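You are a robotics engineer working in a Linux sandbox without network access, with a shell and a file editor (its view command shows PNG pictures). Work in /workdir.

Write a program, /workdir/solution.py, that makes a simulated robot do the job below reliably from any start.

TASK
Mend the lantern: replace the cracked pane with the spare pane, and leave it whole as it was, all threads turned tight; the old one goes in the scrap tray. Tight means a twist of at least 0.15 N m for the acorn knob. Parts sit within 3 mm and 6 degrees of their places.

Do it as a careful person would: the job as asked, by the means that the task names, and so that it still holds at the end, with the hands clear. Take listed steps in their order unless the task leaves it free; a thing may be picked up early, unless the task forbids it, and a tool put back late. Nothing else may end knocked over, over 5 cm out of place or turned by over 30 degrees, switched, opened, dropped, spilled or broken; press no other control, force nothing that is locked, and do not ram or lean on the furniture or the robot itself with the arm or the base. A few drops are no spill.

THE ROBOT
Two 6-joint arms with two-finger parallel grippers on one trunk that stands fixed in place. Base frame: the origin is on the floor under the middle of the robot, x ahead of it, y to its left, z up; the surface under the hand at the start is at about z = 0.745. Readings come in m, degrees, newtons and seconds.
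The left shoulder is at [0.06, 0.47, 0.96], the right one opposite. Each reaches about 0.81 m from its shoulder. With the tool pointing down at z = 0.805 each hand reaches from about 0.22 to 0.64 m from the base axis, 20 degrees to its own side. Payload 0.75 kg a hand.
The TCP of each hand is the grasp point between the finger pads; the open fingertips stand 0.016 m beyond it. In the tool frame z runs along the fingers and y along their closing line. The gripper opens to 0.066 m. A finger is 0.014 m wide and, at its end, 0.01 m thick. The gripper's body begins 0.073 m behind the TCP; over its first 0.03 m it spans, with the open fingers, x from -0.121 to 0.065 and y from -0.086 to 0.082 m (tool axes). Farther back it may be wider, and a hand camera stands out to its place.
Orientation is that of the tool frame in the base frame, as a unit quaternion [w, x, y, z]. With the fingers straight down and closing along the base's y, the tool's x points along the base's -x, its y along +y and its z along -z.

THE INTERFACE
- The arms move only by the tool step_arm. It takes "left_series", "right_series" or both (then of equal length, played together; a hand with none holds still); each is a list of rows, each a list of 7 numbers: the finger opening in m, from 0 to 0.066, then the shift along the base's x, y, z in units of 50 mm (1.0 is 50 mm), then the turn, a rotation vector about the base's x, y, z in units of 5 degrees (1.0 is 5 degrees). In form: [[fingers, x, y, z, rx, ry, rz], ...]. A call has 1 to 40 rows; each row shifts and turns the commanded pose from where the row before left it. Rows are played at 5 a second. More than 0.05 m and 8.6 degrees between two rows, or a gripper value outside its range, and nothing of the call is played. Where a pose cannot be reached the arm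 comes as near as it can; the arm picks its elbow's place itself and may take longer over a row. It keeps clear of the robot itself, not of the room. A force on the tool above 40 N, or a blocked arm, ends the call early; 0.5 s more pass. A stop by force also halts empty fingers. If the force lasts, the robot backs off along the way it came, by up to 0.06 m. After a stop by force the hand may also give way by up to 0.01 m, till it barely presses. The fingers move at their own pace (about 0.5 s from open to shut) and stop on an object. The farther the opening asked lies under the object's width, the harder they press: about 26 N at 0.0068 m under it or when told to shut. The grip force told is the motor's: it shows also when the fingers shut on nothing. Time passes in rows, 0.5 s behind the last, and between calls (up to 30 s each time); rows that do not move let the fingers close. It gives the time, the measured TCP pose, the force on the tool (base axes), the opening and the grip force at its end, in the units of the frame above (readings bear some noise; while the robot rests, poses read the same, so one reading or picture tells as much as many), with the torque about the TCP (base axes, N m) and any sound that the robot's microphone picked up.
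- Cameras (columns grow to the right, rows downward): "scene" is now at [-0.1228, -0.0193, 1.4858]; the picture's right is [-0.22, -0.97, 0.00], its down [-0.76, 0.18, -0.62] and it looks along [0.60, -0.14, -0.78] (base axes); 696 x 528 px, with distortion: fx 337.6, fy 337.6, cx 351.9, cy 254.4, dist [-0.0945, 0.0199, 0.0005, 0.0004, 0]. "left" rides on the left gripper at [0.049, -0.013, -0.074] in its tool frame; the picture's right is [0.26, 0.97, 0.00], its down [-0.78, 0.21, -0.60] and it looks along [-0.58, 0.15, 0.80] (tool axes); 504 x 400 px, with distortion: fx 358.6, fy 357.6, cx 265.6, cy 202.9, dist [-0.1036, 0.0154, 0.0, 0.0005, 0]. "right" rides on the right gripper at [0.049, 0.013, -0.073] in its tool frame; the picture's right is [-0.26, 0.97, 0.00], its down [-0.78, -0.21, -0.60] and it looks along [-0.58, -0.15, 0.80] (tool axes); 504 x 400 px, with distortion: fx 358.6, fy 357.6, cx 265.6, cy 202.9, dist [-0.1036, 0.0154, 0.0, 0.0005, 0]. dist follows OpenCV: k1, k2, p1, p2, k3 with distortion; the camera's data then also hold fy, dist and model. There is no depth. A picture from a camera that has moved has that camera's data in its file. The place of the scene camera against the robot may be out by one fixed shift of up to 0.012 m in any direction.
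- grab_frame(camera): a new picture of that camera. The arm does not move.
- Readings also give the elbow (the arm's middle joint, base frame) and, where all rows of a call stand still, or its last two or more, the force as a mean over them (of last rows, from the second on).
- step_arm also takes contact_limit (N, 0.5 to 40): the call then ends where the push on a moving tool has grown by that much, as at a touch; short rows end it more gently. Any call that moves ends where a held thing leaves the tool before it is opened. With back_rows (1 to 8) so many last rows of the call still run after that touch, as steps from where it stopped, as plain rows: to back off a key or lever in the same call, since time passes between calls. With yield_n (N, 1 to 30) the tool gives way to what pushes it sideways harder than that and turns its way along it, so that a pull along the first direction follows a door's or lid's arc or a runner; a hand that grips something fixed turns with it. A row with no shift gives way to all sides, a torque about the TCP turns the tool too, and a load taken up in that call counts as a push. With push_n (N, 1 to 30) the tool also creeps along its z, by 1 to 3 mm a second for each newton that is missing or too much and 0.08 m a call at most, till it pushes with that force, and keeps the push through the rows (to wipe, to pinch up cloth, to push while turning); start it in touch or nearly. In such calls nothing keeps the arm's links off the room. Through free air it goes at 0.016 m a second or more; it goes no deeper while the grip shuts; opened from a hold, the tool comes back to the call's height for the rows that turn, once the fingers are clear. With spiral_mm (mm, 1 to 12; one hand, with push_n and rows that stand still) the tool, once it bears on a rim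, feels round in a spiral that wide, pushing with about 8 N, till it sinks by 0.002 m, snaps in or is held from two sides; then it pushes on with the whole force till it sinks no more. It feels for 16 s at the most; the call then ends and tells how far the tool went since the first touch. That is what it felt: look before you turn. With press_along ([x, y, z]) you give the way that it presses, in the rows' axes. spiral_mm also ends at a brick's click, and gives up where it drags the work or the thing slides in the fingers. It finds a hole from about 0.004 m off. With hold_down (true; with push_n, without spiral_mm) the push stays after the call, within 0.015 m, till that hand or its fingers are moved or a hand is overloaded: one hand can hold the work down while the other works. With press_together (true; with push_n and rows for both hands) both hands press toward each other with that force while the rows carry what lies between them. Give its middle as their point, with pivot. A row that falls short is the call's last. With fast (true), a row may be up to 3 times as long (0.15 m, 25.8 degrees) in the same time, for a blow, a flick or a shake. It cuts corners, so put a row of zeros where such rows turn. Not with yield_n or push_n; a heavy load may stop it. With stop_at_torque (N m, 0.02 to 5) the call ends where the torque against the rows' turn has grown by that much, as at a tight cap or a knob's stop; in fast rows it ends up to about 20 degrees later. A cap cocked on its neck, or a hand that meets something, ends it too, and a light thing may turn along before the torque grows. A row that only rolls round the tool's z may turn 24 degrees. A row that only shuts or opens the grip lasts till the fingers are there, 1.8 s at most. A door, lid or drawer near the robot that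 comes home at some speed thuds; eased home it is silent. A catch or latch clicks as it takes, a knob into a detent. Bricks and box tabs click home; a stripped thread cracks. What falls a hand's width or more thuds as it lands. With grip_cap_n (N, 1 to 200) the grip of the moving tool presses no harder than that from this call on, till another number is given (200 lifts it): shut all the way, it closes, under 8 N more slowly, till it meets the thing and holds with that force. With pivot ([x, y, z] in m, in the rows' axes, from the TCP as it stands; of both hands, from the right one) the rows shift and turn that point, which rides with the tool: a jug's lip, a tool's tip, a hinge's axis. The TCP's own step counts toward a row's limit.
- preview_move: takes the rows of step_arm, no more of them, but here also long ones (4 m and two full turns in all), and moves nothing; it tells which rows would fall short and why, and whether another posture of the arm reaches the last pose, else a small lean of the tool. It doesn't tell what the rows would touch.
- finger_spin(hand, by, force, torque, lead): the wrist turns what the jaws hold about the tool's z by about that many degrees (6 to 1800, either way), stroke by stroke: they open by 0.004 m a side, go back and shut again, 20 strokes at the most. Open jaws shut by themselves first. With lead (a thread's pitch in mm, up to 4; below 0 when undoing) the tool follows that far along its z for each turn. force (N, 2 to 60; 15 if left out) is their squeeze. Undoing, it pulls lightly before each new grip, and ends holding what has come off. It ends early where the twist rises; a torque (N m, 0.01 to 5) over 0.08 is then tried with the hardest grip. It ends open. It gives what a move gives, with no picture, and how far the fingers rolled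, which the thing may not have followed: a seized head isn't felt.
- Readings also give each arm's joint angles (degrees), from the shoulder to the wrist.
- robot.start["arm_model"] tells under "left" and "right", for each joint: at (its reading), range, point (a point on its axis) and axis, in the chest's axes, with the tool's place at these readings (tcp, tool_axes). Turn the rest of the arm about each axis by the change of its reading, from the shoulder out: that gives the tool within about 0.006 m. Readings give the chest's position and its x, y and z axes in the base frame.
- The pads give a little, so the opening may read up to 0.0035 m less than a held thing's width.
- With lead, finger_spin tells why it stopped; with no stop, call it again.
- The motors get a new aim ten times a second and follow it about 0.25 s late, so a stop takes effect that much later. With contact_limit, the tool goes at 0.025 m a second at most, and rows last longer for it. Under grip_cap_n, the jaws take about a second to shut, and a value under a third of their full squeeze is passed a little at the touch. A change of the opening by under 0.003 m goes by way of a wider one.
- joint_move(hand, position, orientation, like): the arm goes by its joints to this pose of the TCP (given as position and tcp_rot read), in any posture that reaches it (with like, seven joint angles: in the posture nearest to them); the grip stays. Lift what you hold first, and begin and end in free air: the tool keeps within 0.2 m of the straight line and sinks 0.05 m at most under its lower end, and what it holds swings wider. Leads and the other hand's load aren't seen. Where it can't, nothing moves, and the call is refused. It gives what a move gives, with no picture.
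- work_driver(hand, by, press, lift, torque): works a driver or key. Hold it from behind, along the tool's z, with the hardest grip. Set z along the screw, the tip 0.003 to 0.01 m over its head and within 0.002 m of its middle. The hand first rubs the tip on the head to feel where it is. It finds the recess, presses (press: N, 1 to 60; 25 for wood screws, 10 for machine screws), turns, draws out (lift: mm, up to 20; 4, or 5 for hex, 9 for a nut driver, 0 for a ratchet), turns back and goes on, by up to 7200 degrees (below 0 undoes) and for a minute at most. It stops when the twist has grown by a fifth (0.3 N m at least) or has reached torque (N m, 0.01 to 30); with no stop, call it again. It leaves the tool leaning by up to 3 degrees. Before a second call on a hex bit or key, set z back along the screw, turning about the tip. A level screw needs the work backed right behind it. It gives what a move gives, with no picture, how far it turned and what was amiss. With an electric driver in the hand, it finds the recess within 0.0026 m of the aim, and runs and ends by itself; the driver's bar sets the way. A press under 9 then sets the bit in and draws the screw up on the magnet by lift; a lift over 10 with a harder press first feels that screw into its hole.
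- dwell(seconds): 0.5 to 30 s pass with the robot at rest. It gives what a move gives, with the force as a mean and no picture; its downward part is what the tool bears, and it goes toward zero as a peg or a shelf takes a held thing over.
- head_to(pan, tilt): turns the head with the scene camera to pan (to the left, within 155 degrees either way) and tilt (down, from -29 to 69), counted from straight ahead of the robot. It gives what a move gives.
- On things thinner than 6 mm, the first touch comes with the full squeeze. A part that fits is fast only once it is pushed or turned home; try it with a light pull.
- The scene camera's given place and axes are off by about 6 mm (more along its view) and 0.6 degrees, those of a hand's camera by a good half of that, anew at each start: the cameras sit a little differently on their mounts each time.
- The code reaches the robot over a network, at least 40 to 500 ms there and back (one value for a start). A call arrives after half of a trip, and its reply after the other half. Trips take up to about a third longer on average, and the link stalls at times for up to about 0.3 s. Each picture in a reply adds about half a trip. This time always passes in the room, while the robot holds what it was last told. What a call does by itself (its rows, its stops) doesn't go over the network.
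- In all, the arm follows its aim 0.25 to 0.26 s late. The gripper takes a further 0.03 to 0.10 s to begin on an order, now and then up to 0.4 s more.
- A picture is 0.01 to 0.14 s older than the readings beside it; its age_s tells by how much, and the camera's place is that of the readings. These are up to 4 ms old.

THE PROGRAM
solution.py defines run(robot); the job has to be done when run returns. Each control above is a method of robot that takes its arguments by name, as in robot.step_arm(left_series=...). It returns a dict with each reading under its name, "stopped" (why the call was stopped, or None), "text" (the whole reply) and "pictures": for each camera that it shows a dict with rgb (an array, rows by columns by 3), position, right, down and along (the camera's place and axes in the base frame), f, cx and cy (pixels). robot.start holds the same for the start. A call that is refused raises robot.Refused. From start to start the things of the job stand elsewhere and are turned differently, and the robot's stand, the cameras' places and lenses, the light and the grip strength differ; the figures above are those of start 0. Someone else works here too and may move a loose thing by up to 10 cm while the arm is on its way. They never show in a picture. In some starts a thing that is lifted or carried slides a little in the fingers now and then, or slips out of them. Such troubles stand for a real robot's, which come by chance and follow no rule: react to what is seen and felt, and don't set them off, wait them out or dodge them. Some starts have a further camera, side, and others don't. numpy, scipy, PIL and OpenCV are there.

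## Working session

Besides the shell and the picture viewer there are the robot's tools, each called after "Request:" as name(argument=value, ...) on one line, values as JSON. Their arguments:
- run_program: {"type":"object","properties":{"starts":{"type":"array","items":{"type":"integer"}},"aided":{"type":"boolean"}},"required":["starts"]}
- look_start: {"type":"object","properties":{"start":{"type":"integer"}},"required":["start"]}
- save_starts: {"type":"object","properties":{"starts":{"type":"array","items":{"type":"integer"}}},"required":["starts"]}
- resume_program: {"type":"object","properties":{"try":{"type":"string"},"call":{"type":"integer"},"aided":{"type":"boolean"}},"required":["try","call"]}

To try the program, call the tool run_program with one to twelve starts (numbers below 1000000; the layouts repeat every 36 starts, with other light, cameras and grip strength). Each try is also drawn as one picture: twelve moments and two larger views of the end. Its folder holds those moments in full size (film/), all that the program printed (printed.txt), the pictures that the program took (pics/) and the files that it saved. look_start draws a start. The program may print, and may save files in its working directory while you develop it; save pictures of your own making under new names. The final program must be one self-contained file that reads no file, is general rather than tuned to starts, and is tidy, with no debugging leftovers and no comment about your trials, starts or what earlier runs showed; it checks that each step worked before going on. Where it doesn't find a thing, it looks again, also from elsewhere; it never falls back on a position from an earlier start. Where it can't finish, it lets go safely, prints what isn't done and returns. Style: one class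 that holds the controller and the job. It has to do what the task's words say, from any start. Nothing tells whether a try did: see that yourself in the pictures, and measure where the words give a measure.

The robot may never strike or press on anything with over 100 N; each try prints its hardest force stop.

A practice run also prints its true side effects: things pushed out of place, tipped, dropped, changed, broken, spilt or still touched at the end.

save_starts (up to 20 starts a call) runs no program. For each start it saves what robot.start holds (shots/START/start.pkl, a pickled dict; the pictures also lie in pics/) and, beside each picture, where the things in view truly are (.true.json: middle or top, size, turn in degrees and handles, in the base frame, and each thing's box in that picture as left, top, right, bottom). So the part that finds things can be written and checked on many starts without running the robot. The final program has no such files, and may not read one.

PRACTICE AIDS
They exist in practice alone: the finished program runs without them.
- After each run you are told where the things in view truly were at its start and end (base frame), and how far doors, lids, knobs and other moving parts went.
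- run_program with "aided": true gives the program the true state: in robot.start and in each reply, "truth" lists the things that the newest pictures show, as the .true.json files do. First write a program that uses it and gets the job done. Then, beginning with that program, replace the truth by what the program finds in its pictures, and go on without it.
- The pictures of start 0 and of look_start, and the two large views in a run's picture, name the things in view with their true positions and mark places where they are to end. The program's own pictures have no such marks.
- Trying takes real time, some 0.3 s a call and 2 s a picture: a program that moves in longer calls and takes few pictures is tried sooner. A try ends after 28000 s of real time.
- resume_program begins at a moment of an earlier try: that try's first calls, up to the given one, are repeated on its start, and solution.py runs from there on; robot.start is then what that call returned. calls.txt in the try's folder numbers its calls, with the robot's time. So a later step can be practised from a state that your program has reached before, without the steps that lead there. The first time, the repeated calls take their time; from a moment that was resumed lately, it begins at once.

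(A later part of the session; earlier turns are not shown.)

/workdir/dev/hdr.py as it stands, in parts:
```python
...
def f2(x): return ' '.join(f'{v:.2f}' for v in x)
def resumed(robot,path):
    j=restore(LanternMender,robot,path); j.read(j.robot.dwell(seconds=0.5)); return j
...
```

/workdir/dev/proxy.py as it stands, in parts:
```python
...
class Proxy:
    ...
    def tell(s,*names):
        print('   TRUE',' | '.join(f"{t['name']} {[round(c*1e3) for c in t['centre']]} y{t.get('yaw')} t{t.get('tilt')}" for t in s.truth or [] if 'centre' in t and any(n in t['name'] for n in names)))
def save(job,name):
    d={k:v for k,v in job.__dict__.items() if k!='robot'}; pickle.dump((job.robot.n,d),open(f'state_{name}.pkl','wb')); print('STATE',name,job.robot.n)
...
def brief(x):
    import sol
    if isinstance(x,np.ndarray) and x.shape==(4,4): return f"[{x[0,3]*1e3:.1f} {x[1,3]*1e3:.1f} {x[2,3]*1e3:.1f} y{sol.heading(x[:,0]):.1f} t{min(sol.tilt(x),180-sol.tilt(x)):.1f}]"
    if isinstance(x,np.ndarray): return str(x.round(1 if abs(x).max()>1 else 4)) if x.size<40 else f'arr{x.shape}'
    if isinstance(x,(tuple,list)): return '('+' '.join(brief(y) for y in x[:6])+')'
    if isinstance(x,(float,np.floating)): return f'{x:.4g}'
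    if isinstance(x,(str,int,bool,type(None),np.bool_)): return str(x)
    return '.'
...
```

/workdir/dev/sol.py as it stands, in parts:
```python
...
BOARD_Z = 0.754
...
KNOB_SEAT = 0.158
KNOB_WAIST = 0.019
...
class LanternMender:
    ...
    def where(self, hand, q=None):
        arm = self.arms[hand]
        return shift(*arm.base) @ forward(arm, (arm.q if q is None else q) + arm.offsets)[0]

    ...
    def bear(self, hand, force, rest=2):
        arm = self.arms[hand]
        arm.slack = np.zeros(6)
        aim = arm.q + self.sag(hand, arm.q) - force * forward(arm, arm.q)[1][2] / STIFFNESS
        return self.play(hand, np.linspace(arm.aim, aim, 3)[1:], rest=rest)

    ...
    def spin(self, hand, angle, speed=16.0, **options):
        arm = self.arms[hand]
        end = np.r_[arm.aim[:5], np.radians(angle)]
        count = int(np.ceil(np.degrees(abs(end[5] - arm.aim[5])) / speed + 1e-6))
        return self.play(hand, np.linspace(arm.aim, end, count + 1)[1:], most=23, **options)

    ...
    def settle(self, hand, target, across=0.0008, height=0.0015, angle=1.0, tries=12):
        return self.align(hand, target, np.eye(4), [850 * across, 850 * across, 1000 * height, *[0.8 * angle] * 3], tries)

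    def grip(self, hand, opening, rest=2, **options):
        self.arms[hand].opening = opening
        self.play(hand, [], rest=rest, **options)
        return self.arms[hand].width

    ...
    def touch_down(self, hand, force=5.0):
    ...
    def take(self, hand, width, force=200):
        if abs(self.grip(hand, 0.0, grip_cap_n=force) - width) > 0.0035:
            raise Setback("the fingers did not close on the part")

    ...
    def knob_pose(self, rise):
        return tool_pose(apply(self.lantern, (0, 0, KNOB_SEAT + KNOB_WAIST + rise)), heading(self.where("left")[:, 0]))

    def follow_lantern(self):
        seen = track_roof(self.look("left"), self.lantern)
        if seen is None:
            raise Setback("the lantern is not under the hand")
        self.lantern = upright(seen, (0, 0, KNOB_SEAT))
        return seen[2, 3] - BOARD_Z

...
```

```bash
cd /workdir; sed -n 780,1125p dev/sol.py; cat dev/hdr.py; cat dev/proxy.py; cat solution.py; cat dev/stub_full.py; cat dev/tr dev/tt
```

```text
    def survey(self):
        for hand in HANDS:
            self.park(hand)
        self.find_lantern()
        self.study_lantern([(0.3, 0, 15), (0.24, 40, 10), (0.22, 0, 0), (0.24, -40, 10), (0.2, 0, 35), (0.17, 0, 15)])
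        views = [view for view, _, _ in self.sightings]
        for hand, y in (("left", 0.18), ("right", -0.16)):
            views += [self.look_at(hand, (x, y, BOARD_Z), 0.45, swing) for x, swing in ((0.47, 0), (0.42, 30 * np.sign(y)))]
            self.park(hand)
        self.tray = self.find_tray(views[-2:])
        if self.tray is None:
            raise Setback("the scrap tray was not found")
        self.spare = self.find_spare(views[-2:])
        if self.spare is None:
            raise Setback("the spare pane was not found")
        self.cells, self.room, self.beyond = map_board(views, self.lantern, self.tray)

    def work_place(self):
        strain = np.maximum(self.reach("left", self.cells) - 0.545, self.reach("right", self.cells) - 0.635)
        squeeze = self.cells[:, 1, 3] + 0.21 - self.cells[self.room > 0.01, 1, 3].max()
        distance = apart(self.cells, self.lantern)
        cost = strain.clip(-0.015) + 5 * (strain - 0.012).clip(0) + 5 * (0.085 - self.room).clip(0) + 2 * squeeze.clip(0) + 0.05 * distance
        askew = wrap(self.facing("right", self.lantern[:3, 3]) + 3 - heading(self.lantern[:, 0]))
        if cost[distance.argmin()] < cost.min() + 0.025 and abs(askew) < 10:
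            return self.lantern
        place = self.cells[cost.argmin()]
        return place @ turn(z=self.facing("right", place[:3, 3]) + 3)

    def parking_spots(self):
        margin = np.minimum(0.55 - self.reach("left", self.cells), apart(self.cells, self.lantern) - 0.165)
        usable = np.nonzero((margin > -0.02) & (self.room > 0.02))[0][::3]
        cells, margin, room = self.cells[usable], margin[usable], self.room[usable]
        knob, roof = np.minimum(margin, room - 0.035), np.minimum(margin + 0.005, room - 0.055)
        both = np.minimum(np.minimum.outer(knob, roof), apart(cells[:, None], cells) - 0.115)
        i, j = np.unravel_index((both + 0.1 * np.add.outer(knob, roof)).argmax(), both.shape)
        return cells[i], cells[j]

    def see_roof(self, hand, guess):
        view = self.look(hand)
        roof = track_roof(view, guess)
        if roof is None:
            roof = self.spot_roof(view, guess[2, 3])
            return None if roof is None else view.pose @ roof
        return roof

    def approach_roof(self, hand, roof, hold):
        self.travel(hand, shift(z=0.05) @ roof @ hold, roof[2, 3] + CLEAR_Z - BOARD_Z, opening=0.05)
        for rise in (0.05, 0.05, 0.05, 0.0):
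            seen = self.see_roof(hand, roof)
            if seen is None:
                raise Setback("the roof is not where it was")
            moved, roof = apart(seen @ shift(*ROOF_MIDDLE), roof), upright(seen, ROOF_MIDDLE, seen[2, 3])
            if moved < 0.006:
                self.settle(hand, roof @ hold, across=0.001)
                return roof
            self.move(hand, shift(z=0.05) @ roof @ hold)
        raise Setback("the roof does not keep its place")

    def take(self, hand, width, force=200):
        if abs(self.grip(hand, 0.0, grip_cap_n=force) - width) > 0.0035:
            raise Setback("the fingers did not close on the part")

    def set_down(self, hand, target, opening):
        self.settle(hand, shift(z=0.004) @ target, across=0.002, height=0.002, angle=1.5)
        self.touch_down(hand)
        self.grip(hand, opening, rest=3)

    def carry_lantern(self, place):
        if apart(self.lantern, place) < 0.01 and abs(wrap(heading(place[:, 0]) - heading(self.lantern[:, 0]))) < 5:
            return
        waist, lift = (0, 0, KNOB_SEAT + KNOB_WAIST), shift(z=0.03)

        def awkwardness(choice):
            hand, hold = choice
            tools = [lift @ T @ hold for T in (self.lantern, place)]
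            swing = max(abs(wrap(heading(T[:, 0]) - self.facing(hand, T[:3, 3]))) for T in tools)
            return tilt(hold @ turn(x=180)) + 0.05 * swing + 2000 * max(*(self.stretch(hand, T) - 0.58 for T in tools), 0) + 3 * (hand == "right")

        hand, hold = min(((hand, tool_pose(waist, azimuth, lean)) for hand in HANDS for azimuth in range(0, 360, 10) for lean in range(0, 36, 5)), key=awkwardness)
        self.lantern = self.approach_roof(hand, self.lantern, hold)
        self.take(hand, 0.024)
        hold = inv(self.lantern) @ self.where(hand)
        self.settle(hand, lift @ self.lantern @ hold, across=0.004, height=0.005, angle=2, tries=3)
        self.move(hand, lift @ place @ hold, speed=0.012, spin=4)
        seen = self.see_roof(hand, self.where(hand) @ inv(hold))
        if seen is not None:
            hold = inv(seen) @ self.where(hand)
        self.set_down(hand, place @ hold, 0.05)
        self.move(hand, shift(z=0.05) @ self.where(hand))
        seen = self.see_roof(hand, place)
        self.park(hand)
        if seen is None or tilt(seen) > 5:
            raise Setback("the lantern does not stand where it was put")
        self.lantern = upright(seen, ROOF_MIDDLE)

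    def knob_pose(self, rise):
        return tool_pose(apply(self.lantern, (0, 0, KNOB_SEAT + KNOB_WAIST + rise)), heading(self.where("left")[:, 0]))

    def follow_lantern(self):
        seen = track_roof(self.look("left"), self.lantern)
        if seen is None:
            raise Setback("the lantern is not under the hand")
        self.lantern = upright(seen, (0, 0, KNOB_SEAT))
        return seen[2, 3] - BOARD_Z

    def remove_knob(self):
        hand = "left"
        hold = inv(self.lantern) @ tool_pose(apply(self.lantern, (0, 0, KNOB_SEAT + KNOB_WAIST)), self.facing(hand, self.lantern[:3, 3]))
        self.lantern = self.approach_roof(hand, self.lantern, hold)
        for stroke in range(16):
            self.spin(hand, -160)
            self.settle(hand, self.knob_pose(min(0.0008 * stroke, 0.006)), across=0.0012, height=0.002, angle=1.5)
            self.take(hand, 0.024, force=20)
            self.bear(hand, 10)
            self.spin(hand, 160)
            self.bear(hand, 0)
            self.follow_lantern()
            if stroke >= 7:
                grasp = self.where(hand)
                self.settle(hand, shift(z=0.012) @ grasp, across=0.002, height=0.003, angle=2)
                if self.follow_lantern() < 0.004:
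                    break
                self.settle(hand, grasp, across=0.002, height=0.001, angle=2, tries=4)
            self.grip(hand, 0.045)
        else:
            raise Setback("the knob does not come off")
        self.move(hand, shift(z=0.03) @ self.where(hand))
        self.spin(hand, 0)
        self.knob, self.roof_spot = self.parking_spots()
        target = self.knob_grasp()
        self.travel(hand, shift(z=0.025) @ target)
        self.set_down(hand, target, 0.05)
        self.move(hand, shift(z=0.04) @ target)
        self.knob = self.see_knob()

    def knob_grasp(self):
        waist = apply(self.knob, (0, 0, KNOB_WAIST))
        return self.handiest("left", [tool_pose(waist, self.facing("left", waist) + swing) for swing in range(-135, 136, 15)])

    def see_knob(self):
        view = self.look("left")
        x, y = self.knob[:2, 3]
        guess, score = search_solid([view], KNOB[0], grid(x + np.arange(-0.12, 0.12, 0.004), y + np.arange(-0.12, 0.12, 0.004), BOARD_Z, [heading(view.pose[:, 2])]))
        knob, quality = fit_solids([view], KNOB, guess, [3, 3, 1, 1, 1, 0.1])
        if score < 0.25 or quality < 0.25:
            raise Setback("the knob is not where it was put")
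        return pose(knob[:3, 3])

    def roof_hold(self):
        azimuth = self.facing("left", self.lantern[:3, 3]) - heading(self.lantern[:, 0])
        return tool_pose((0, 0, 0.151), 45 * (azimuth // 45 + 0.5), 12) @ shift(z=-0.0095)

    def remove_roof(self):
        hand, hold = "left", self.roof_hold()
        self.lantern = self.approach_roof(hand, self.lantern, hold)
        grasp = self.lantern @ hold
        self.travel("right", self.watch_point("right", apply(self.lantern, (0, 0, 0.1)), 0, 30, [grasp, shift(z=0.075) @ grasp]))
        self.take(hand, 0.029)
        self.bear(hand, 0)
        for rise in (0.01, 0.035):
            self.settle(hand, shift(z=rise) @ grasp, across=0.0015, height=0.003, angle=1.5, tries=4)
        _, quality = fit_solids([self.look("right")], FRAME, self.lantern, [3, 3, 1, 0.5, 0.5, 3], [(ROOF, self.where(hand) @ inv(hold))])
        if quality < 0.4:
            self.set_down(hand, grasp, 0.05)
            raise Setback("the frame rises with the roof")
        self.settle(hand, shift(z=0.075) @ grasp, across=0.002, height=0.003, angle=1.5, tries=3)
        self.roof = shift(z=-ROOF_RIM) @ pose(self.roof_spot[:3, 3], self.lantern[:3, :3])
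        self.travel(hand, shift(z=0.025) @ self.roof @ hold, grasp[2, 3] + 0.078)
        self.set_down(hand, self.roof @ hold, 0.05)
        self.move(hand, shift(z=0.05) @ self.roof @ hold)
        seen = self.see_roof(hand, self.roof)
        if seen is None:
            raise Setback("the roof is not where it was put")
        self.roof = seen
        self.park(hand)

    def see_frame(self, views, with_pane=False):
        solids = FRAME + [block((-35, 35), (-40.4, -37.4), (14, 106), PURPLE, 0.2)] * with_pane
        frame, quality = fit_solids(views, solids, self.lantern, [3, 3, 1, 0.5, 0.5, 3])
        if quality < 0.5:
            raise Setback("the frame is not where it was")
        return frame

    def pull_pane(self):
        hand = "right"
        for distance, lean in ((0.22, 10), (0.17, 20)):
            self.lantern = self.see_frame([self.look_at(hand, apply(self.lantern, (0, 0, 0.1)), distance, 0, lean)], True)
        grasp = self.lantern @ SLOT @ PANE_HOLD
        self.travel(hand, shift(z=0.03) @ grasp, 0.96, opening=0.016)
        self.settle(hand, shift(z=0.025) @ grasp, across=0.002, height=0.003)
        self.settle(hand, grasp)
        self.take(hand, 0.002)
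        self.bear(hand, 0)
        for rise in (0.01, 0.025, 0.045, 0.07, 0.09, 0.11):
            self.settle(hand, shift(z=rise) @ grasp, across=0.0015, height=0.004, tries=3)

    def find_spare(self, views):
        places = grid(np.arange(0.3, 0.68, 0.008), np.arange(-0.4, 0.2, 0.008), BOARD_Z + 0.046, range(-105, -74, 15))
        guess, score = search_solid(views, RACKED_PANE[0], places[apart(places, self.lantern) > 0.09])
        spare, quality = fit_solids(views, RACKED_PANE, guess, [8, 8, 1, 2, 1, 6])
        return spare if score > 0.2 and quality > 0.4 else None

    def scrap_pane(self):
        hand = "right"
        tray = upright(self.tray, (0, 0, 0))
        yaws = (0, 180, 70, 90, 110, 250, 270, 290)
        target = self.handiest(hand, [tray @ turn(z=yaw) @ shift(0, 0.04 * side, 0.005) @ turn(x=45 * side) @ shift(z=0.046) @ PANE_HOLD for yaw in yaws for side in (-1, 1)])
        self.travel(hand, shift(z=0.05) @ target, 1.0)
        self.look(hand)
        self.set_down(hand, target, 0.03)
        self.look(hand)
        self.move(hand, self.where(hand) @ shift(z=-0.04), speed=0.006)
        self.look(hand)
        self.travel(hand, self.viewpoint(hand, tray[:3, 3], 0.25), opening=OPEN)
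        self.look(hand)

    def take_spare(self):
        hand = "right"
        views = [self.look_at(hand, self.spare[:3, 3], 0.22, swing, 20) for swing in (-40, 0, 40)]
        self.spare, quality = fit_solids(views, RACKED_PANE, self.spare, [4, 4, 2, 2, 1, 3])
        grasp = self.spare @ PANE_HOLD
        self.travel(hand, shift(z=0.03) @ grasp, 0.96, opening=0.02)
        self.settle(hand, shift(z=0.025) @ grasp, across=0.002, height=0.003)
        self.look(hand)
        self.settle(hand, grasp)
        self.take(hand, 0.002)
        self.look(hand)
        self.hold = inv(self.spare) @ self.where(hand)
        self.bear(hand, 0)
        for rise in (0.01, 0.03):
            self.settle(hand, shift(z=rise) @ grasp, across=0.0015, height=0.004, tries=3)
        self.look(hand)

    def watch_pane(self, swing):
        mouth = self.lantern @ MOUTH
        return self.watch_point("left", apply(mouth, (0, 0, -0.013)), swing, 30, [mouth @ shift(z=z) @ PANE_HOLD for z in (0.05, 0, -0.048)])

    def see_pane(self):
        views = []
        self.swings = self.swings[::-1]
        for swing in self.swings:
            self.move("left", self.watch_pane(swing))
            view, tool = self.look("left"), self.where("right")
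            frame, quality = fit_solids([view], FRAME, self.lantern, [4, 4, 2, 1, 1, 2], [(PANE, tool @ inv(self.hold))])
            if quality < 0.45:
                raise Setback("the frame is not where it was")
            view.pose = inv(tool) @ self.lantern @ inv(frame) @ view.pose
            views.append(view)
        pane, quality = fit_solids(views, PANE, inv(self.hold), [2, 2, 2, 2, 2, 1.5], [(FRAME, inv(tool) @ self.lantern)])
        if quality < 0.5:
            raise Setback("the pane is not in the hand")
        self.hold = inv(pane)

    def pane_at(self):
        return gap(inv(self.lantern @ MOUTH) @ self.where("right") @ inv(self.hold) @ shift(z=-0.046), np.eye(4)) / MM_DEG

    def aim_pane(self, along, across, height, tip, limits, tries=12):
        target = self.lantern @ MOUTH @ pose(np.array([along, across, height]) / 1000) @ turn(y=-tip)
        return self.align("right", target, shift(z=0.046) @ self.hold, limits, tries)

    def enter_slot(self, across):
        self.see_pane()
        self.aim_pane(1.2, across, 8, 5, [1.2, 0.8, 2, 1, 1, 0.4])
        self.see_pane()
        self.aim_pane(1.2, across, 6, 5, [0.8, 0.35, 1.5, 1, 1.2, 0.3], 20)
        for along, height, tip in ((1.2, 3, 5), (1, 0, 5), (-0.2, -1, 5), (0, -4, 5), (0, -7, 3)):
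            self.aim_pane(along, across, height, tip, [0.8, 0.7, 1.2, 1.5, 1.5, 0.5], 3)
            if self.pane_at()[2] > height + 2.5:
                break
        self.bear("right", 0)
        self.see_pane()
        _, across, height, _, tip, _ = self.pane_at()
        return abs(across) < 2 and height + 0.61 * abs(tip) < -2

    def lift_pane(self, height):
        along, across, _, _, tip, _ = self.pane_at()
        self.aim_pane(along, across, height, -tip, [1.5, 1.5, 2, 2, 2, 1], 4)

    def insert_pane(self):
        hand = "right"
        self.travel(hand, self.lantern @ MOUTH @ shift(z=0.066) @ self.hold, 1.03)
        self.aim_pane(1, 0, 14, 5, [2, 2, 2, 1, 1, 1])
        self.swings = (-50, 25)
        self.travel("left", self.watch_pane(self.swings[1]))
        for across in (0.4, 0.4, 1.0, -0.2, 0.4, 1.5, -0.7, 0.4):
            if self.enter_slot(across):
                break
            self.lift_pane(10)
        else:
            raise Setback("the pane does not go into its grooves")
        for height in (-11, -20, -35, -55, -75, -90):
            self.aim_pane(0.2, 0.4, height, 0, [1.2, 1.2, 3.5, 1, 0.8, 0.8], 3)
        self.touch_down(hand)
        self.grip(hand, 0.016, rest=3)
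        self.move(hand, shift(z=0.04) @ self.where(hand), speed=0.01)
        self.look("left")
        self.park("left")
        self.look_at(hand, apply(self.lantern, (0, 0, 0.1)), 0.2, 30, 15)
        self.park(hand)

    def fit_roof(self):
        hand, hold = "left", self.roof_hold()
        views = []
        for rise in (0.09, 0.03):
            self.travel(hand, shift(z=rise) @ self.lantern @ hold, 0.93, opening=OPEN)
            views.append(self.look(hand))
        self.lantern = upright(self.see_frame(views, True), (0, 0, KNOB_SEAT))
        hold = self.roof_hold()
        self.roof = self.approach_roof(hand, upright(self.roof, ROOF_MIDDLE, self.roof[2, 3]), hold)
        self.take(hand, 0.029)
        self.move(hand, shift(z=0.03) @ self.where(hand))
        self.travel(hand, shift(z=0.075) @ self.lantern @ hold, (self.lantern @ hold)[2, 3] + 0.085)
        for rise in (0.065, 0.045):
            hold = inv(self.see_roof(hand, self.where(hand) @ inv(hold))) @ self.where(hand)
            self.align(hand, self.lantern @ shift(z=0.14 + rise), shift(z=-0.14) @ hold, [0.6, 0.6, 2, 0.8, 0.8, 1])
        for rise in (0.04, 0.035, 0.03, 0.025, 0.02, 0.012, 0.005):
            self.align(hand, self.lantern @ shift(z=0.14 + rise), shift(z=-0.14) @ hold, [0.8, 0.8, 1.5, 1, 1, 1], 3)
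            if (self.where(hand) @ inv(hold))[2, 3] > BOARD_Z + rise + 0.004:
                break
        self.touch_down(hand)
        self.look(hand)
        self.grip(hand, 0.05, rest=3)
        self.move(hand, shift(z=0.05) @ self.where(hand))
        return self.see_roof(hand, self.lantern)

    def take_knob(self):
        hand = "left"
        hold = inv(self.knob) @ self.knob_grasp()
        self.travel(hand, shift(z=0.04) @ self.knob @ hold, opening=0.05)
        self.knob = self.see_knob()
        self.settle(hand, shift(z=0.025) @ self.knob @ hold, across=0.002, height=0.003)
        self.knob = self.see_knob()
        self.settle(hand, self.knob @ hold)
        self.look(hand)
        self.take(hand, 0.024)
        self.hold = inv(self.knob) @ self.where(hand)
        self.move(hand, shift(z=0.03) @ self.where(hand))
        self.look(hand)
        self.travel(hand, tool_pose(apply(self.lantern, (0, 0, KNOB_SEAT + KNOB_WAIST + 0.04)), self.facing(hand, self.lantern[:3, 3])), 1.0)
        self.follow_lantern()
        self.settle(hand, self.knob_pose(0.02))
        self.follow_lantern()
import sys; sys.path.insert(0,'/workdir/dev')
import sol
from sol import *
from proxy import *
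op=LanternMender.play
def play(s,h,*a,**k):
    r=op(s,h,*a,**k); A=s.arms[h]
    if 'aims' not in s.robot.__dict__: s.robot.aims=open('aims.pkl','wb')
    pickle.dump((s.robot.n,h,A.aim,A.q,A.slack,s.where(h)),s.robot.aims); s.robot.aims.flush(); return r
LanternMender.play=play
def f2(x): return ' '.join(f'{v:.2f}' for v in x)
def resumed(robot,path):
    j=restore(LanternMender,robot,path); j.read(j.robot.dwell(seconds=0.5)); return j
def st(j,n): j.robot.tell('frame','knob','roof','cracked','spare'); print('  L',brief(j.lantern)); save(j,n)
import pickle,sys,cv2,numpy as np,os
np.set_printoptions(precision=4,suppress=True,linewidth=200)
class Proxy:
    def __init__(s,robot,n=0):
        s.robot=robot; s.start=robot.start; s.Refused=robot.Refused; s.n=n; s.truth=robot.start.get('truth'); s.job=None
        s.f=open('trace.txt','w',buffering=1); s.calls=open('calls.pkl','wb')
        sys.stdout=s.f
    def __getattr__(s,name):
        def call(**k):
            r=getattr(s.robot,name)(**k); s.n+=1; s.t=r.get('t',0)
            if r.get('truth'): s.truth=r['truth']
            pickle.dump((s.n,name,k,{a:b for a,b in r.items() if a!='pictures'}),s.calls); s.calls.flush()
            if name=='grab_frame':
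                c=k['camera'];P=dict(r['pictures'][c]);P['truth']=r.get('truth');P['cam']=c
                if s.job is not None: P['arms']=pickle.loads(pickle.dumps(s.job.arms))
                pickle.dump(P,open(f'c{s.n:03d}_{c}.pkl','wb')); cv2.imwrite(f'c{s.n:03d}_{c}.png',np.ascontiguousarray(P['rgb'][...,::-1]))
                print(f'#{s.n} pic {c}')
            elif 'left_position' in r:
                hs=[h for h in('left','right') if h+'_series' in k or k.get('hand')==h] or ['left']
                ex=[l[:170] for l in r['text'].split('\n') if not l.startswith(('left_','right_','chest','t:','head','truth','stops so far')) and 'joints allow' not in l and l]
                opt=' '.join(str(len(b)) if a.endswith('series') else f'{a}={b}' for a,b in k.items() if a not in('position','orientation','like'))
                mm=lambda p:' '.join(f'{x*1e3:.1f}' for x in p)
                for h in hs:
                    print(f"#{s.n} {r['t']} {h[0].upper()} {name if name!='step_arm' else ''}{opt} p={mm(r[h+'_position'])} F={' '.join(f'{x:.0f}' for x in r[h+'_ft_force'])} Tz={r[h+'_ft_torque'][2]} w={r[h+'_grip_width']*1e3:.1f} gf={r[h+'_grip_force']:.0f} {' | '.join(ex)}")
            return r
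        return call
    def tell(s,*names):
        print('   TRUE',' | '.join(f"{t['name']} {[round(c*1e3) for c in t['centre']]} y{t.get('yaw')} t{t.get('tilt')}" for t in s.truth or [] if 'centre' in t and any(n in t['name'] for n in names)))
def save(job,name):
    d={k:v for k,v in job.__dict__.items() if k!='robot'}; pickle.dump((job.robot.n,d),open(f'state_{name}.pkl','wb')); print('STATE',name,job.robot.n)
def restore(cls,robot,path):
    n,d=pickle.load(open(path,'rb')); job=cls.__new__(cls); job.__dict__.update(d); job.robot=Proxy(robot,n); job.robot.job=job; return job
def brief(x):
    import sol
    if isinstance(x,np.ndarray) and x.shape==(4,4): return f"[{x[0,3]*1e3:.1f} {x[1,3]*1e3:.1f} {x[2,3]*1e3:.1f} y{sol.heading(x[:,0]):.1f} t{min(sol.tilt(x),180-sol.tilt(x)):.1f}]"
    if isinstance(x,np.ndarray): return str(x.round(1 if abs(x).max()>1 else 4)) if x.size<40 else f'arr{x.shape}'
    if isinstance(x,(tuple,list)): return '('+' '.join(brief(y) for y in x[:6])+')'
    if isinstance(x,(float,np.floating)): return f'{x:.4g}'
    if isinstance(x,(str,int,bool,type(None),np.bool_)): return str(x)
    return '.'
def watch(owner,names,after=None):
    for n in names.split():
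        def wrap(f,n=n):
            def g(*a,**k):
                try: r=f(*a,**k)
                except Exception as e: print(f'  ! {n}: {e!r}'[:300]); raise
                print(f'  > {n} = {brief(r)}')
                if after: after(n,*a)
                return r
            return g
        setattr(owner,n,wrap(getattr(owner,n)))
import sys; sys.path.insert(0,'/workdir/dev')
from hdr import *
watch(LanternMender,'see_roof see_frame enter_slot fit_roof see_knob follow_lantern')
def run(robot):
    j=resumed(robot,'/workdir/runs/026_start25/state_watched.pkl'); r=j.robot; A=j.arms['right']
    j.insert_pane(); st(j,'inserted')
    j.lantern=upright(j.fit_roof(),ROOF_MIDDLE); st(j,'roofed')
    for sw,lean in((0,45),(35,45)): j.look_at('right',apply(j.lantern,(0,0,0.07)),0.25,sw,lean,0.88)
    j.park('right')
    j.take_knob(); st(j,'hover')
import sys; sys.path.insert(0,'/workdir/dev')
import sol
from sol import *
from proxy import *
watch(sol,'search_solid fit_solids')
watch(LanternMender,'calibrate work_place parking_spots see_roof find_tray handiest')
op=LanternMender.play
def play(s,h,*a,**k):
    r=op(s,h,*a,**k); A=s.arms[h]; pickle.dump((s.robot.n,h,A.aim,A.q,A.slack,s.where(h)),s.robot.aims); s.robot.aims.flush(); return r
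LanternMender.play=play
def run(robot):
    r=Proxy(robot); r.aims=open('aims.pkl','wb'); j=LanternMender(r); r.job=j
    for h in HANDS: j.sync(h)
    def st(n): r.tell('frame','knob','roof','cracked','spare'); print('  L',brief(j.lantern)); save(j,n)
    j.survey(); st('survey'); j.home=j.lantern
    j.carry_lantern(j.work_place()); st('carried')
    j.study_lantern([(0.24,30,10),(0.2,-20,20),(0.17,0,15)]); st('studied')
    j.remove_knob(); st('knob')
    j.remove_roof(); st('roof')
    j.pull_pane(); st('pulled')
    S=j.lantern@SLOT; j.settle('right',shift(z=0.1)@S@PANE_HOLD)
    for sw in(-50,-20,10,40,10,-20,-50):
        T=j.watch_point('left',apply(S,(0,0,0.035)),sw,30,[shift(z=0.1)@S@PANE_HOLD]); j.move('left',T); j.look('left')
    j.look('right'); st('watched')
#!/bin/bash
# usage: tr [run] : trace without single-step lines
d=${1:-$(ls -d /workdir/runs/*/ | tail -1)}
grep -v '^#[0-9]* pic\|^#[0-9]* [0-9.]* [LR] [0-9]* p=.*gf=[0-9]* $' $d/trace.txt | cut -c1-${2:-190}
#!/usr/bin/env python3
# usage: tt run first last names... : true poses per picture call
import sys,pickle,glob
d=glob.glob(f'/workdir/runs/{sys.argv[1]}*')[0]; a,b=int(sys.argv[2]),int(sys.argv[3]); f=open(d+'/calls.pkl','rb'); last=None
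while True:
    try: n,name,k,r=pickle.load(f)
    except EOFError: break
    if a<=n<=b and r.get('truth'):
        s=' | '.join(f"{t['name'].split()[-1]} {[round(c*1e3) for c in t['centre']]} y{t.get('yaw')} t{t.get('tilt')}" for t in r['truth'] if 'centre' in t and any(x in t['name'] for x in sys.argv[4:]))
        if s!=last: print(n,name[:4],s)
        last=s
```

```bash
cd /workdir; tail -5 runs/033_start25/calls.txt; ls runs | tail -12; dev/tr runs/026_start25 220 | sed -n 1,400p | grep -n -i "stop\|STATE" | head -30; grep -n "grip_cap_n=20" -A6 runs/026_start25/trace.txt | cut -c1-160 | head -60
```

```text
432 699.3 s grab_frame
433 703.8 s step_arm
434 704.0 s grab_frame
435 705.6 s step_arm
436 705.8 s grab_frame
022_start0
023_start25
024_start25
025_start25
026_start25
027_start25
028_start25
029_start25
030_start25
031_start25
032_start25
033_start25
12:STATE survey 41
20:STATE carried 60
24:STATE studied 74
40:STATE knob 157
47:STATE roof 181
53:STATE pulled 201
57:STATE scrapped 217
62:STATE spare 239
65:STATE watched 246
58:#46 90.5 R 2 grip_cap_n=200 p=358.0 -116.6 931.0 F=-0 -1 5 Tz=0.0 w=23.3 gf=33 
59-#47 91.8 R 3 p=356.2 -119.2 948.0 F=1 1 -10 Tz=-0.02 w=23.3 gf=33 
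60-#48 93.0 R 2 p=358.5 -116.8 960.9 F=2 4 -11 Tz=0.01 w=23.3 gf=33 
61-#49 95.8 R 10 p=337.8 -11.4 966.7 F=-6 -11 -9 Tz=0.02 w=23.3 gf=32 
62-#50 pic right
63-  > see_roof = [334.9 -12.3 789.4 y-117.6 t0.8]
64-#51 98.0 R 3 p=340.5 -11.0 938.4 F=1 1 -3 Tz=0.0 w=23.3 gf=33 
--
104:#82 158.1 L 2 grip_cap_n=20 p=335.4 -21.5 934.6 F=-4 6 -3 Tz=0.04 w=24.8 gf=19 
105-#83 159.6 L 4 p=336.1 -21.4 933.6 F=-2 5 3 Tz=-0.05 w=24.8 gf=20 
106-#84 164.5 L 21 p=335.8 -21.9 931.9 F=-1 -1 4 Tz=-0.02 w=23.5 gf=19 
107-#85 166.1 L 4 p=335.8 -21.9 932.0 F=2 -4 -0 Tz=-0.01 w=23.5 gf=19 
108-#86 pic left
109-#87 168.3 L 2 p=335.8 -21.9 932.0 F=5 -6 1 Tz=0.01 w=45.5 gf=0 
110-#88 173.2 L 21 p=335.7 -21.2 933.2 F=-4 6 -2 Tz=0.02 w=45.5 gf=0 
--
112:#90 176.4 L 2 grip_cap_n=20 p=335.6 -20.9 935.3 F=-1 1 1 Tz=0.04 w=23.5 gf=18 
113-#91 178.0 L 4 p=335.5 -20.9 935.1 F=-4 6 4 Tz=0.0 w=23.5 gf=18 
114-#92 183.1 L 22 p=335.4 -20.9 935.1 F=3 -5 10 Tz=-0.02 w=23.5 gf=18 
115-#93 184.6 L 4 p=335.5 -20.9 935.2 F=6 -8 3 Tz=0.0 w=23.5 gf=18 
116-#94 pic left
117-#95 186.7 L 2 p=335.5 -20.8 935.2 F=2 -5 1 Tz=-0.03 w=45.4 gf=0 
118-#96 191.6 L 21 p=335.6 -21.2 938.6 F=-1 2 -1 Tz=0.03 w=45.4 gf=0 
119:#97 193.5 L 2 grip_cap_n=20 p=335.3 -21.0 937.2 F=5 -9 7 Tz=0.03 w=23.7 gf=20 
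120-#98 195.0 L 4 p=335.2 -20.8 937.0 F=-3 6 4 Tz=-0.03 w=23.7 gf=20 
121-#99 200.1 L 21 p=334.9 -20.7 937.0 F=1 -1 8 Tz=-0.07 w=23.7 gf=20 
122-#100 201.6 L 4 p=335.0 -20.7 937.1 F=3 -6 2 Tz=0.01 w=23.7 gf=19 
123-#101 pic left
124-#102 203.8 L 2 p=335.0 -20.6 937.2 F=3 -4 2 Tz=0.0 w=45.4 gf=0 
125-#103 208.7 L 21 p=334.9 -21.0 938.5 F=3 -3 2 Tz=-0.01 w=45.4 gf=0 
126:#104 210.6 L 2 grip_cap_n=20 p=335.1 -20.5 936.5 F=0 0 -0 Tz=-0.01 w=23.4 gf=19 
127-#105 212.2 L 4 p=335.0 -20.3 936.3 F=-4 5 4 Tz=0.03 w=23.4 gf=18 
128-#106 217.3 L 22 p=334.8 -20.2 936.3 F=-0 2 6 Tz=-0.06 w=23.4 gf=19 
129-#107 218.8 L 4 p=334.9 -20.2 936.5 F=3 -7 2 Tz=0.02 w=23.4 gf=19 
130-#108 pic left
131-#109 220.9 L 2 p=334.9 -20.2 936.5 F=4 -5 2 Tz=0.0 w=45.5 gf=0 
132-#110 225.9 L 21 p=334.5 -20.5 934.1 F=6 -8 2 Tz=0.03 w=45.5 gf=0 
--
136:#114 231.1 L 2 grip_cap_n=20 p=335.4 -20.2 940.7 F=2 -4 -0 Tz=0.01 w=23.4 gf=18 
137-#115 232.6 L 4 p=335.3 -20.1 940.5 F=-4 5 4 Tz=0.03 w=23.4 gf=19 
138-#116 237.5 L 21 p=335.1 -20.3 940.7 F=2 -2 9 Tz=0.0 w=23.4 gf=19 
139-#117 239.0 L 4 p=335.1 -20.3 940.9 F=2 -4 -0 Tz=-0.02 w=23.4 gf=19 
140-#118 pic left
141-#119 241.1 L 2 p=335.1 -20.3 940.9 F=2 -4 1 Tz=0.0 w=45.7 gf=0 
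142-#120 246.0 L 21 p=334.6 -20.4 941.6 F=2 -6 1 Tz=-0.03 w=45.7 gf=0 
--
147:#125 252.6 L 2 grip_cap_n=20 p=334.8 -19.9 941.1 F=5 -7 2 Tz=-0.02 w=23.6 gf=18 
148-#126 254.2 L 4 p=334.8 -19.6 940.9 F=-4 5 4 Tz=0.04 w=23.5 gf=18 
149-#127 259.0 L 21 p=334.8 -19.4 941.3 F=6 -10 13 Tz=-0.02 w=23.5 gf=18 
150-#128 260.5 L 4 p=334.8 -19.3 941.4 F=3 -5 1 Tz=0.01 w=23.5 gf=18 
151-#129 pic left
152-#130 262.6 L 2 p=334.6 -19.3 941.7 F=2 -4 0 Tz=0.06 w=45.5 gf=0 
153-#131 267.5 L 21 p=334.9 -19.6 941.7 F=4 -7 2 Tz=0.03 w=45.5 gf=0 
154:#132 269.4 L 2 grip_cap_n=20 p=334.6 -19.7 940.8 F=3 -4 1 Tz=0.01 w=23.4 gf=19 
155-#133 271.0 L 4 p=334.6 -19.8 940.6 F=4 -7 12 Tz=0.0 w=23.4 gf=19 
156-#134 276.1 L 22 p=334.4 -19.6 941.1 F=4 -9 13 Tz=-0.05 w=23.4 gf=20 
157-#135 277.6 L 4 p=334.4 -19.5 941.3 F=0 -1 -0 Tz=0.0 w=23.4 gf=19 
158-#136 pic left
159-#137 279.5 L 2 p=334.7 -19.4 941.4 F=2 -5 1 Tz=0.01 w=45.4 gf=0 
160-#138 284.5 L 21 p=334.5 -19.1 941.8 F=1 -3 0 Tz=0.01 w=45.4 gf=0 
```

```bash
cd /workdir; dev/tr runs/033_start25 260 | tail -40; cat shots/25/*scene*.true.json 2>/dev/null | head -c 2500 || ls shots/25
```

```text
#247 456.0 L dwellseconds=0.5 p=179.0 65.7 941.7 F=1 5 -0 Tz=-0.03 w=65.9 gf=0 
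  > enter_slot = False
  > enter_slot = True
   TRUE lantern frame [333, -13, 838] y-119.0 t0 | spare pane [298, 5, 814] y-120.0 t0 | toadstool roof [464, 111, 779] y-130.0 t0 | acorn knob [296, 152, 770] y134.0 t0 | cracked pane [308, -299, 759] y164.0 t90
  L [332.4 -15.0 753.3 y-117.6 t0.4]
STATE inserted 350
  > see_frame = [326.7 -10.6 752.9 y-119.0 t0.1]
  > see_roof = [456.3 113.6 645.0 y-129.7 t0.2]
#365 610.8 L 2 grip_cap_n=200 p=461.3 109.1 811.1 F=-4 2 0 Tz=-0.03 w=28.7 gf=33 
  > see_roof = [326.7 -14.6 834.4 y-119.0 t1.3]
  > see_roof = [326.4 -10.2 817.9 y-119.0 t0.3]
  > see_roof = [323.5 -8.3 752.6 y-119.9 t0.1]
  > fit_roof = [323.5 -8.3 752.6 y-119.9 t0.1]
   TRUE lantern frame [330, -12, 838] y-122.0 t0 | spare pane [297, 9, 814] y-122.0 t0 | toadstool roof [330, -11, 887] y-120.0 t0 | acorn knob [296, 152, 770] y134.0 t0 | cracked pane [308, -299, 759] y164.0 t90
  L [323.8 -8.2 754.0 y-119.9 t0.0]
STATE roofed 404
#407 665.0 R 17 p=229.2 -123.6 905.4 F=-1 1 -1 Tz=0.04 w=65.6 gf=0 right hand out of reach, approached as far as the arm can: row 2 (row 2: the arm can't take that pose from this posture; short by 0.02 m and 1.0 degrees)
#409 672.3 R 35 p=263.2 -471.0 1443.0 F=-3 -1 -2 Tz=0.09 w=65.6 gf=0 right hand out of reach, approached as far as the arm can: row 31 (row 31: joint 5 at its end (1 is at the shoulder); short by 0.006 m and 3.0 degrees)
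  > see_knob = [289.0 154.5 752.9 y0.0 t0.0]
  > see_knob = [288.8 154.6 753.2 y0.0 t0.0]
#430 697.8 L 2 grip_cap_n=200 p=292.4 145.7 776.5 F=2 -3 -0 Tz=-0.04 w=24.5 gf=33 
  > follow_lantern = -0.0005786
  > follow_lantern = 0.0001516
   TRUE lantern frame [330, -12, 838] y-122.0 t0 | spare pane [297, 9, 814] y-122.0 t0 | toadstool roof [330, -11, 887] y-120.0 t0 | acorn knob [329, -10, 948] y112.0 t1 | cracked pane [308, -299, 759] y164.0 t90
  L [324.0 -9.0 754.0 y-119.8 t0.0]
STATE hover 436
```

```bash
cd /workdir; cat > solution.py <<'EOF'
import sys; sys.path.insert(0,'/workdir/dev')
from hdr import *
def run(robot):
    j=resumed(robot,'/workdir/runs/033_start25/state_hover.pkl'); r=j.robot; A=j.arms['left']; h='left'
    def rise(): return (j.where(h)[2,3]-BOARD_Z-KNOB_SEAT-KNOB_WAIST)*1e3
    def note(s):
        z=j.follow_lantern(); print(s,'rise %.1f'%rise(),'off',f2((j.where(h)[:2,3]-j.lantern[:2,3])*1e3),'L',brief(j.lantern),'z %.1f'%(z*1e3)); r.tell('frame','knob','roof')
    note('start')
    j.spin(h,160); note('spun')
    j.settle(h,j.knob_pose(0.015)); note('hover')
    j.touch_down(h); note('down')
    for k in range(10):
        j.bear(h,12)
        stop=j.spin(h,-160,stop_at_torque=0.2)
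        print('stop',stop,'j7',np.degrees(A.q[5]).round(1),'twist',A.twist)
        if not stop: j.bear(h,0)
        note('stroke %d'%k)
        if stop: break
        z=rise()
        j.grip(h,0.045)
        j.spin(h,160)
        j.settle(h,j.knob_pose(max(0.006-0.0009*k,0)),across=0.0012,height=0.002,angle=1.5)
        j.take(h,0.024,force=20)
    save(j,'tight')
EOF
```

```text
(no output)
```

Request:
resume_program(try="033_start25", call=436, aided=true)

```text
start 25: the program ran to its end; ended at 939 s after 149 calls; force stops 0; side effects: lantern knob is still touched; picture: runs/034_start25/film.png
truly, at the start (base frame, m): lantern frame middle [0.358, -0.122, 0.838], turned -94.0 degrees; spare pane middle [0.448, -0.224, 0.8], turned -92.0 degrees; green pane middle [0.397, -0.124, 0.814], turned 86.0 degrees; blue pane middle [0.361, -0.083, 0.814], turned 176.0 degrees; toadstool roof middle [0.358, -0.122, 0.887], turned -94.0 degrees; acorn knob middle [0.358, -0.122, 0.928], turned -94.0 degrees; cracked pane middle [0.319, -0.119, 0.814], turned -94.0 degrees; scrap tray top [0.324, -0.285, 0.758], turned -92.0 degrees; lantern project board middle [0.415, -0.108, 0.756], turned -92.0 degrees; scrap tray middle [0.324, -0.285, 0.763], turned -92.0 degrees; purple t-shirt middle [0.431, -0.588, 0.783]; laundry tray middle [0.427, -0.58, 0.772], turned -90.0 degrees; folded green t-shirt middle [0.407, 0.355, 0.776], turned -89.0 degrees
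truly, at the end (base frame, m): lantern frame middle [0.327, -0.009, 0.838], turned -123.0 degrees; yellow pane middle [0.306, -0.042, 0.814], turned -33.0 degrees; green pane middle [0.36, -0.03, 0.814], turned 57.0 degrees; blue pane middle [0.348, 0.023, 0.814], turned 147.0 degrees; toadstool roof middle [0.327, -0.009, 0.887], turned -122.0 degrees; acorn knob middle [0.327, -0.009, 0.928], turned 99.0 degrees; cracked pane middle [0.308, -0.299, 0.759], turned 164.0 degrees; scrap tray top [0.323, -0.284, 0.758], turned -92.0 degrees; lantern project board middle [0.415, -0.107, 0.756], turned -92.0 degrees; scrap tray middle [0.323, -0.284, 0.763], turned -92.0 degrees; folded green t-shirt middle [0.407, 0.355, 0.776], turned -89.0 degrees; folded green t-shirt middle [0.417, 0.359, 0.755], turned -91.0 degrees
```

```bash
cd /workdir; dev/tr "" 200 | grep -v "grip_cap" | head -80; cat runs/034_start25/printed.txt | tail -5
```

```text
#437 705.4 L dwellseconds=0.5 p=325.0 -15.6 955.6 F=7 -12 2 Tz=0.0 w=24.5 gf=33 
start rise 20.0 off -0.20 0.67 L [324.5 -9.3 754.0 y-119.9 t0.0] z -0.1
   TRUE lantern frame [330, -12, 838] y-121.0 t0 | toadstool roof [330, -11, 887] y-120.0 t0 | acorn knob [329, -10, 950] y111.0 t1
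spun rise 25.9 off 1.23 -1.45 L [324.0 -8.8 754.0 y-119.9 t0.0] z -0.1
   TRUE lantern frame [330, -12, 838] y-121.0 t0 | toadstool roof [330, -11, 887] y-120.0 t0 | acorn knob [331, -13, 956] y-86.0 t1
hover rise 15.3 off -0.46 0.51 L [324.1 -8.9 754.0 y-119.9 t0.0] z -0.2
   TRUE lantern frame [330, -12, 838] y-121.0 t0 | toadstool roof [330, -11, 887] y-120.0 t0 | acorn knob [329, -11, 945] y-86.0 t0
down rise 10.3 off 1.27 0.95 L [324.0 -8.7 754.0 y-119.8 t0.0] z -0.1
   TRUE lantern frame [330, -12, 838] y-121.0 t0 | toadstool roof [330, -11, 887] y-120.0 t0 | acorn knob [331, -11, 940] y-86.0 t1
#451 727.4 L 21 stop_at_torque=0.2 p=323.4 -15.9 937.6 F=-3 1 4 Tz=0.04 w=23.2 gf=33 
stop None j7 -159.9 twist -0.036701849817179694
stroke 0 rise 2.5 off 0.38 -1.00 L [322.2 -7.8 754.0 y-121.7 t0.0] z -0.2
   TRUE lantern frame [328, -11, 839] y-122.0 t0 | toadstool roof [328, -10, 887] y-122.0 t0 | acorn knob [328, -11, 934] y-60.0 t0
#470 757.8 L 21 stop_at_torque=0.2 p=321.8 -15.0 939.4 F=-0 -1 11 Tz=0.03 w=23.6 gf=18 
stop None j7 -160.1 twist -0.030028537084720978
stroke 1 rise 4.3 off -0.53 -0.21 L [321.6 -7.7 754.0 y-122.1 t0.0] z -0.3
   TRUE lantern frame [328, -11, 838] y-123.0 t0 | toadstool roof [327, -10, 887] y-122.0 t0 | acorn knob [328, -11, 933] y-16.0 t0
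#489 788.2 L 21 stop_at_torque=0.2 p=322.7 -15.5 937.5 F=-5 8 7 Tz=0.06 w=23.1 gf=17 
stop None j7 -160.4 twist -0.05558737586793659
stroke 2 rise 2.4 off 0.35 -0.90 L [321.6 -7.6 754.0 y-122.2 t0.0] z -0.1
   TRUE lantern frame [328, -11, 839] y-123.0 t0 | toadstool roof [328, -10, 887] y-122.0 t0 | acorn knob [328, -11, 932] y29.0 t0
#508 818.3 L 21 stop_at_torque=0.2 p=322.0 -15.1 937.3 F=-3 7 6 Tz=0.04 w=23.6 gf=20 
stop None j7 -160.0 twist -0.03513124028821867
stroke 3 rise 2.2 off -0.20 -0.38 L [321.5 -7.6 754.0 y-122.3 t0.0] z -0.1
   TRUE lantern frame [328, -11, 839] y-123.0 t0 | toadstool roof [327, -10, 887] y-122.0 t0 | acorn knob [328, -11, 931] y74.0 t0
#527 849.0 L 21 stop_at_torque=0.2 p=323.0 -15.5 938.1 F=2 -6 11 Tz=0.04 w=23.7 gf=18 
stop None j7 -160.1 twist -0.045384028926984184
stroke 4 rise 3.0 off 0.63 -0.99 L [321.5 -7.3 754.0 y-122.3 t0.0] z 0.1
   TRUE lantern frame [328, -10, 838] y-123.0 t0 | toadstool roof [327, -10, 887] y-122.0 t0 | acorn knob [328, -10, 930] y120.0 t0
#546 880.1 L 21 stop_at_torque=0.2 p=322.2 -15.0 937.0 F=-4 6 7 Tz=0.05 w=23.5 gf=18 
stop None j7 -159.8 twist -0.04513536581100057
stroke 5 rise 1.9 off 0.21 -0.55 L [321.2 -7.3 754.0 y-122.3 t0.0] z -0.2
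   TRUE lantern frame [328, -10, 838] y-123.0 t0 | toadstool roof [327, -10, 887] y-122.0 t0 | acorn knob [328, -10, 930] y165.0 t0
#565 910.2 L 21 stop_at_torque=0.2 p=322.1 -14.8 935.3 F=-4 5 7 Tz=0.06 w=23.2 gf=17 
stop None j7 -159.8 twist -0.05444415218919738
stroke 6 rise 0.1 off 0.32 -0.49 L [321.1 -7.2 754.0 y-122.3 t0.0] z -0.1
   TRUE lantern frame [327, -10, 838] y-123.0 t0 | toadstool roof [327, -10, 887] y-122.0 t0 | acorn knob [327, -10, 929] y-150.0 t0
#584 938.1 L 21 stop_at_torque=0.2 p=322.4 -14.6 933.3 F=-1 -2 -0 Tz=-0.02 w=23.6 gf=16 stopped in row 9 (left hand): the torque grew by the amount asked; the commanded pose is now the measured one
stop stopped in row 9 (left hand): the torque grew by the amount asked; the commanded pose is now the measured one j7 42.5 twist 0.019995001074768936
stroke 7 rise -2.0 off 0.59 -0.77 L [321.0 -6.7 754.0 y-122.4 t0.0] z -0.1
   TRUE lantern frame [327, -9, 838] y-123.0 t0 | toadstool roof [327, -9, 887] y-122.0 t0 | acorn knob [327, -9, 928] y99.0 t0
STATE tight 585
```

```bash
cd /workdir; cat > solution.py <<'EOF'
import sys; sys.path.insert(0,'/workdir/dev')
from hdr import *
def run(robot):
    j=resumed(robot,'/workdir/runs/034_start25/state_tight.pkl'); r=j.robot; A=j.arms['left']; h='left'
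    def note(s):
        z=j.follow_lantern(); print(s,'L',brief(j.lantern),'z %.1f'%(z*1e3)); r.tell('frame','knob','roof')
    def wind(step,n,until):
        out=[]
        for i in range(n):
            j.spin(h,np.degrees(A.aim[5])+step); out.append('%.1f/%.1f/%.2f'%(np.degrees(A.aim[5]),np.degrees(A.q[5]),A.twist))
            if abs(A.twist)>until: break
        print('W',' '.join(out),'F',A.force)
    note('start')
    j.grip(h,0.0,grip_cap_n=200); j.bear(h,14)
    wind(1,25,9); note('undone')
    wind(-1,45,0.25); note('tight')
    wind(1,25,9); note('undone')
    wind(-1,50,0.4); note('tight')
    wind(1,25,9); note('undone')
    wind(-2,40,1.5); note('tight')
    wind(1,25,9); note('undone')
EOF
```

```text
(no output)
```

Request:
resume_program(try="034_start25", call=585, aided=true)

```text
start 25: the program crashed; ended at 996 s after 53 calls; force stops 0; side effects: lantern knob is still touched; picture: runs/035_start25/film.png
truly, at the start (base frame, m): lantern frame middle [0.358, -0.122, 0.838], turned -94.0 degrees; spare pane middle [0.448, -0.224, 0.8], turned -92.0 degrees; green pane middle [0.397, -0.124, 0.814], turned 86.0 degrees; blue pane middle [0.361, -0.083, 0.814], turned 176.0 degrees; toadstool roof middle [0.358, -0.122, 0.887], turned -94.0 degrees; acorn knob middle [0.358, -0.122, 0.928], turned -94.0 degrees; cracked pane middle [0.319, -0.119, 0.814], turned -94.0 degrees; scrap tray top [0.324, -0.285, 0.758], turned -92.0 degrees; lantern project board middle [0.415, -0.108, 0.756], turned -92.0 degrees; scrap tray middle [0.324, -0.285, 0.763], turned -92.0 degrees; purple t-shirt middle [0.431, -0.588, 0.783]; laundry tray middle [0.427, -0.58, 0.772], turned -90.0 degrees; folded green t-shirt middle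 [0.407, 0.355, 0.776], turned -89.0 degrees
truly, at the end (base frame, m): lantern frame middle [0.328, -0.008, 0.838], turned -122.0 degrees; blue pane middle [0.348, 0.025, 0.814], turned 148.0 degrees; toadstool roof middle [0.328, -0.008, 0.887], turned -121.0 degrees; acorn knob middle [0.328, -0.008, 0.928], turned 105.0 degrees; cracked pane middle [0.308, -0.299, 0.759], turned 164.0 degrees; scrap tray top [0.323, -0.285, 0.758], turned -92.0 degrees; lantern project board middle [0.415, -0.107, 0.756], turned -92.0 degrees; scrap tray middle [0.323, -0.285, 0.763], turned -92.0 degrees; folded green t-shirt middle [0.407, 0.355, 0.776], turned -89.0 degrees; folded green t-shirt middle [0.417, 0.359, 0.755], turned -91.0 degrees
Traceback (most recent call last):
  File "solution.py", line 16, in run
    wind(-1,45,0.25); note('tight')
                      ~~~~^^^^^^^^^
  File "solution.py", line 6, in note
    z=j.follow_lantern(); print(s,'L',brief(j.lantern),'z %.1f'%(z*1e3)); r.tell('frame','knob','roof')
  File "/workdir/dev/sol.py", line 882, in follow_lantern
    raise Setback("the lantern is not under the hand")
sol.Setback: the lantern is not under the hand
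```

```bash
cd /workdir; dev/tr "" 1200 | grep -v "grip_cap" | head -80
```

```text
#586 939.3 L dwellseconds=0.5 p=323.5 -14.8 933.8 F=-0 1 0 Tz=-0.04 w=23.3 gf=19 
start L [322.5 -6.9 754.0 y-121.9 t0.0] z -0.2
   TRUE lantern frame [328, -10, 838] y-123.0 t0 | toadstool roof [328, -9, 887] y-122.0 t0 | acorn knob [328, -10, 928] y100.0 t0
W 44.5/44.4/0.18 45.5/45.2/0.18 46.5/46.1/0.25 47.5/46.9/0.25 48.5/47.8/0.25 49.5/49.1/0.27 50.5/49.9/0.25 51.5/51.2/0.26 52.5/52.2/0.26 53.5/53.1/0.22 54.5/54.4/0.21 55.5/55.4/0.23 56.5/56.8/0.18 57.5/57.7/0.18 58.5/58.7/0.17 59.5/59.6/0.18 60.5/60.7/0.20 61.5/61.8/0.11 62.5/63.0/0.13 63.5/64.1/0.12 64.5/65.4/0.14 65.5/66.1/0.12 66.5/67.6/0.09 67.5/68.3/0.10 68.5/69.5/0.07 F [ 3.5 -7.9  9.1]
undone L [303.1 -0.4 754.0 y-112.1 t0.0] z 64.7
   TRUE lantern frame [327, -9, 838] y-121.0 t0 | toadstool roof [327, -8, 887] y-120.0 t0 | acorn knob [327, -9, 928] y123.0 t0
W 67.5/69.4/-0.07 66.5/68.7/-0.07 65.5/67.8/-0.10 64.5/66.7/-0.12 63.5/65.5/-0.07 62.5/64.7/-0.14 61.5/63.7/-0.09 60.5/62.8/-0.12 59.5/62.0/-0.09 58.5/61.1/-0.11 57.5/59.9/-0.14 56.5/59.2/-0.18 55.5/58.2/-0.19 54.5/57.2/-0.19 53.5/56.1/-0.19 52.5/55.3/-0.21 51.5/54.5/-0.23 50.5/53.2/-0.23 49.5/52.4/-0.24 48.5/51.3/-0.19 47.5/50.7/-0.22 46.5/49.7/-0.25 F [ 3.  -7.5  6.4]
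```

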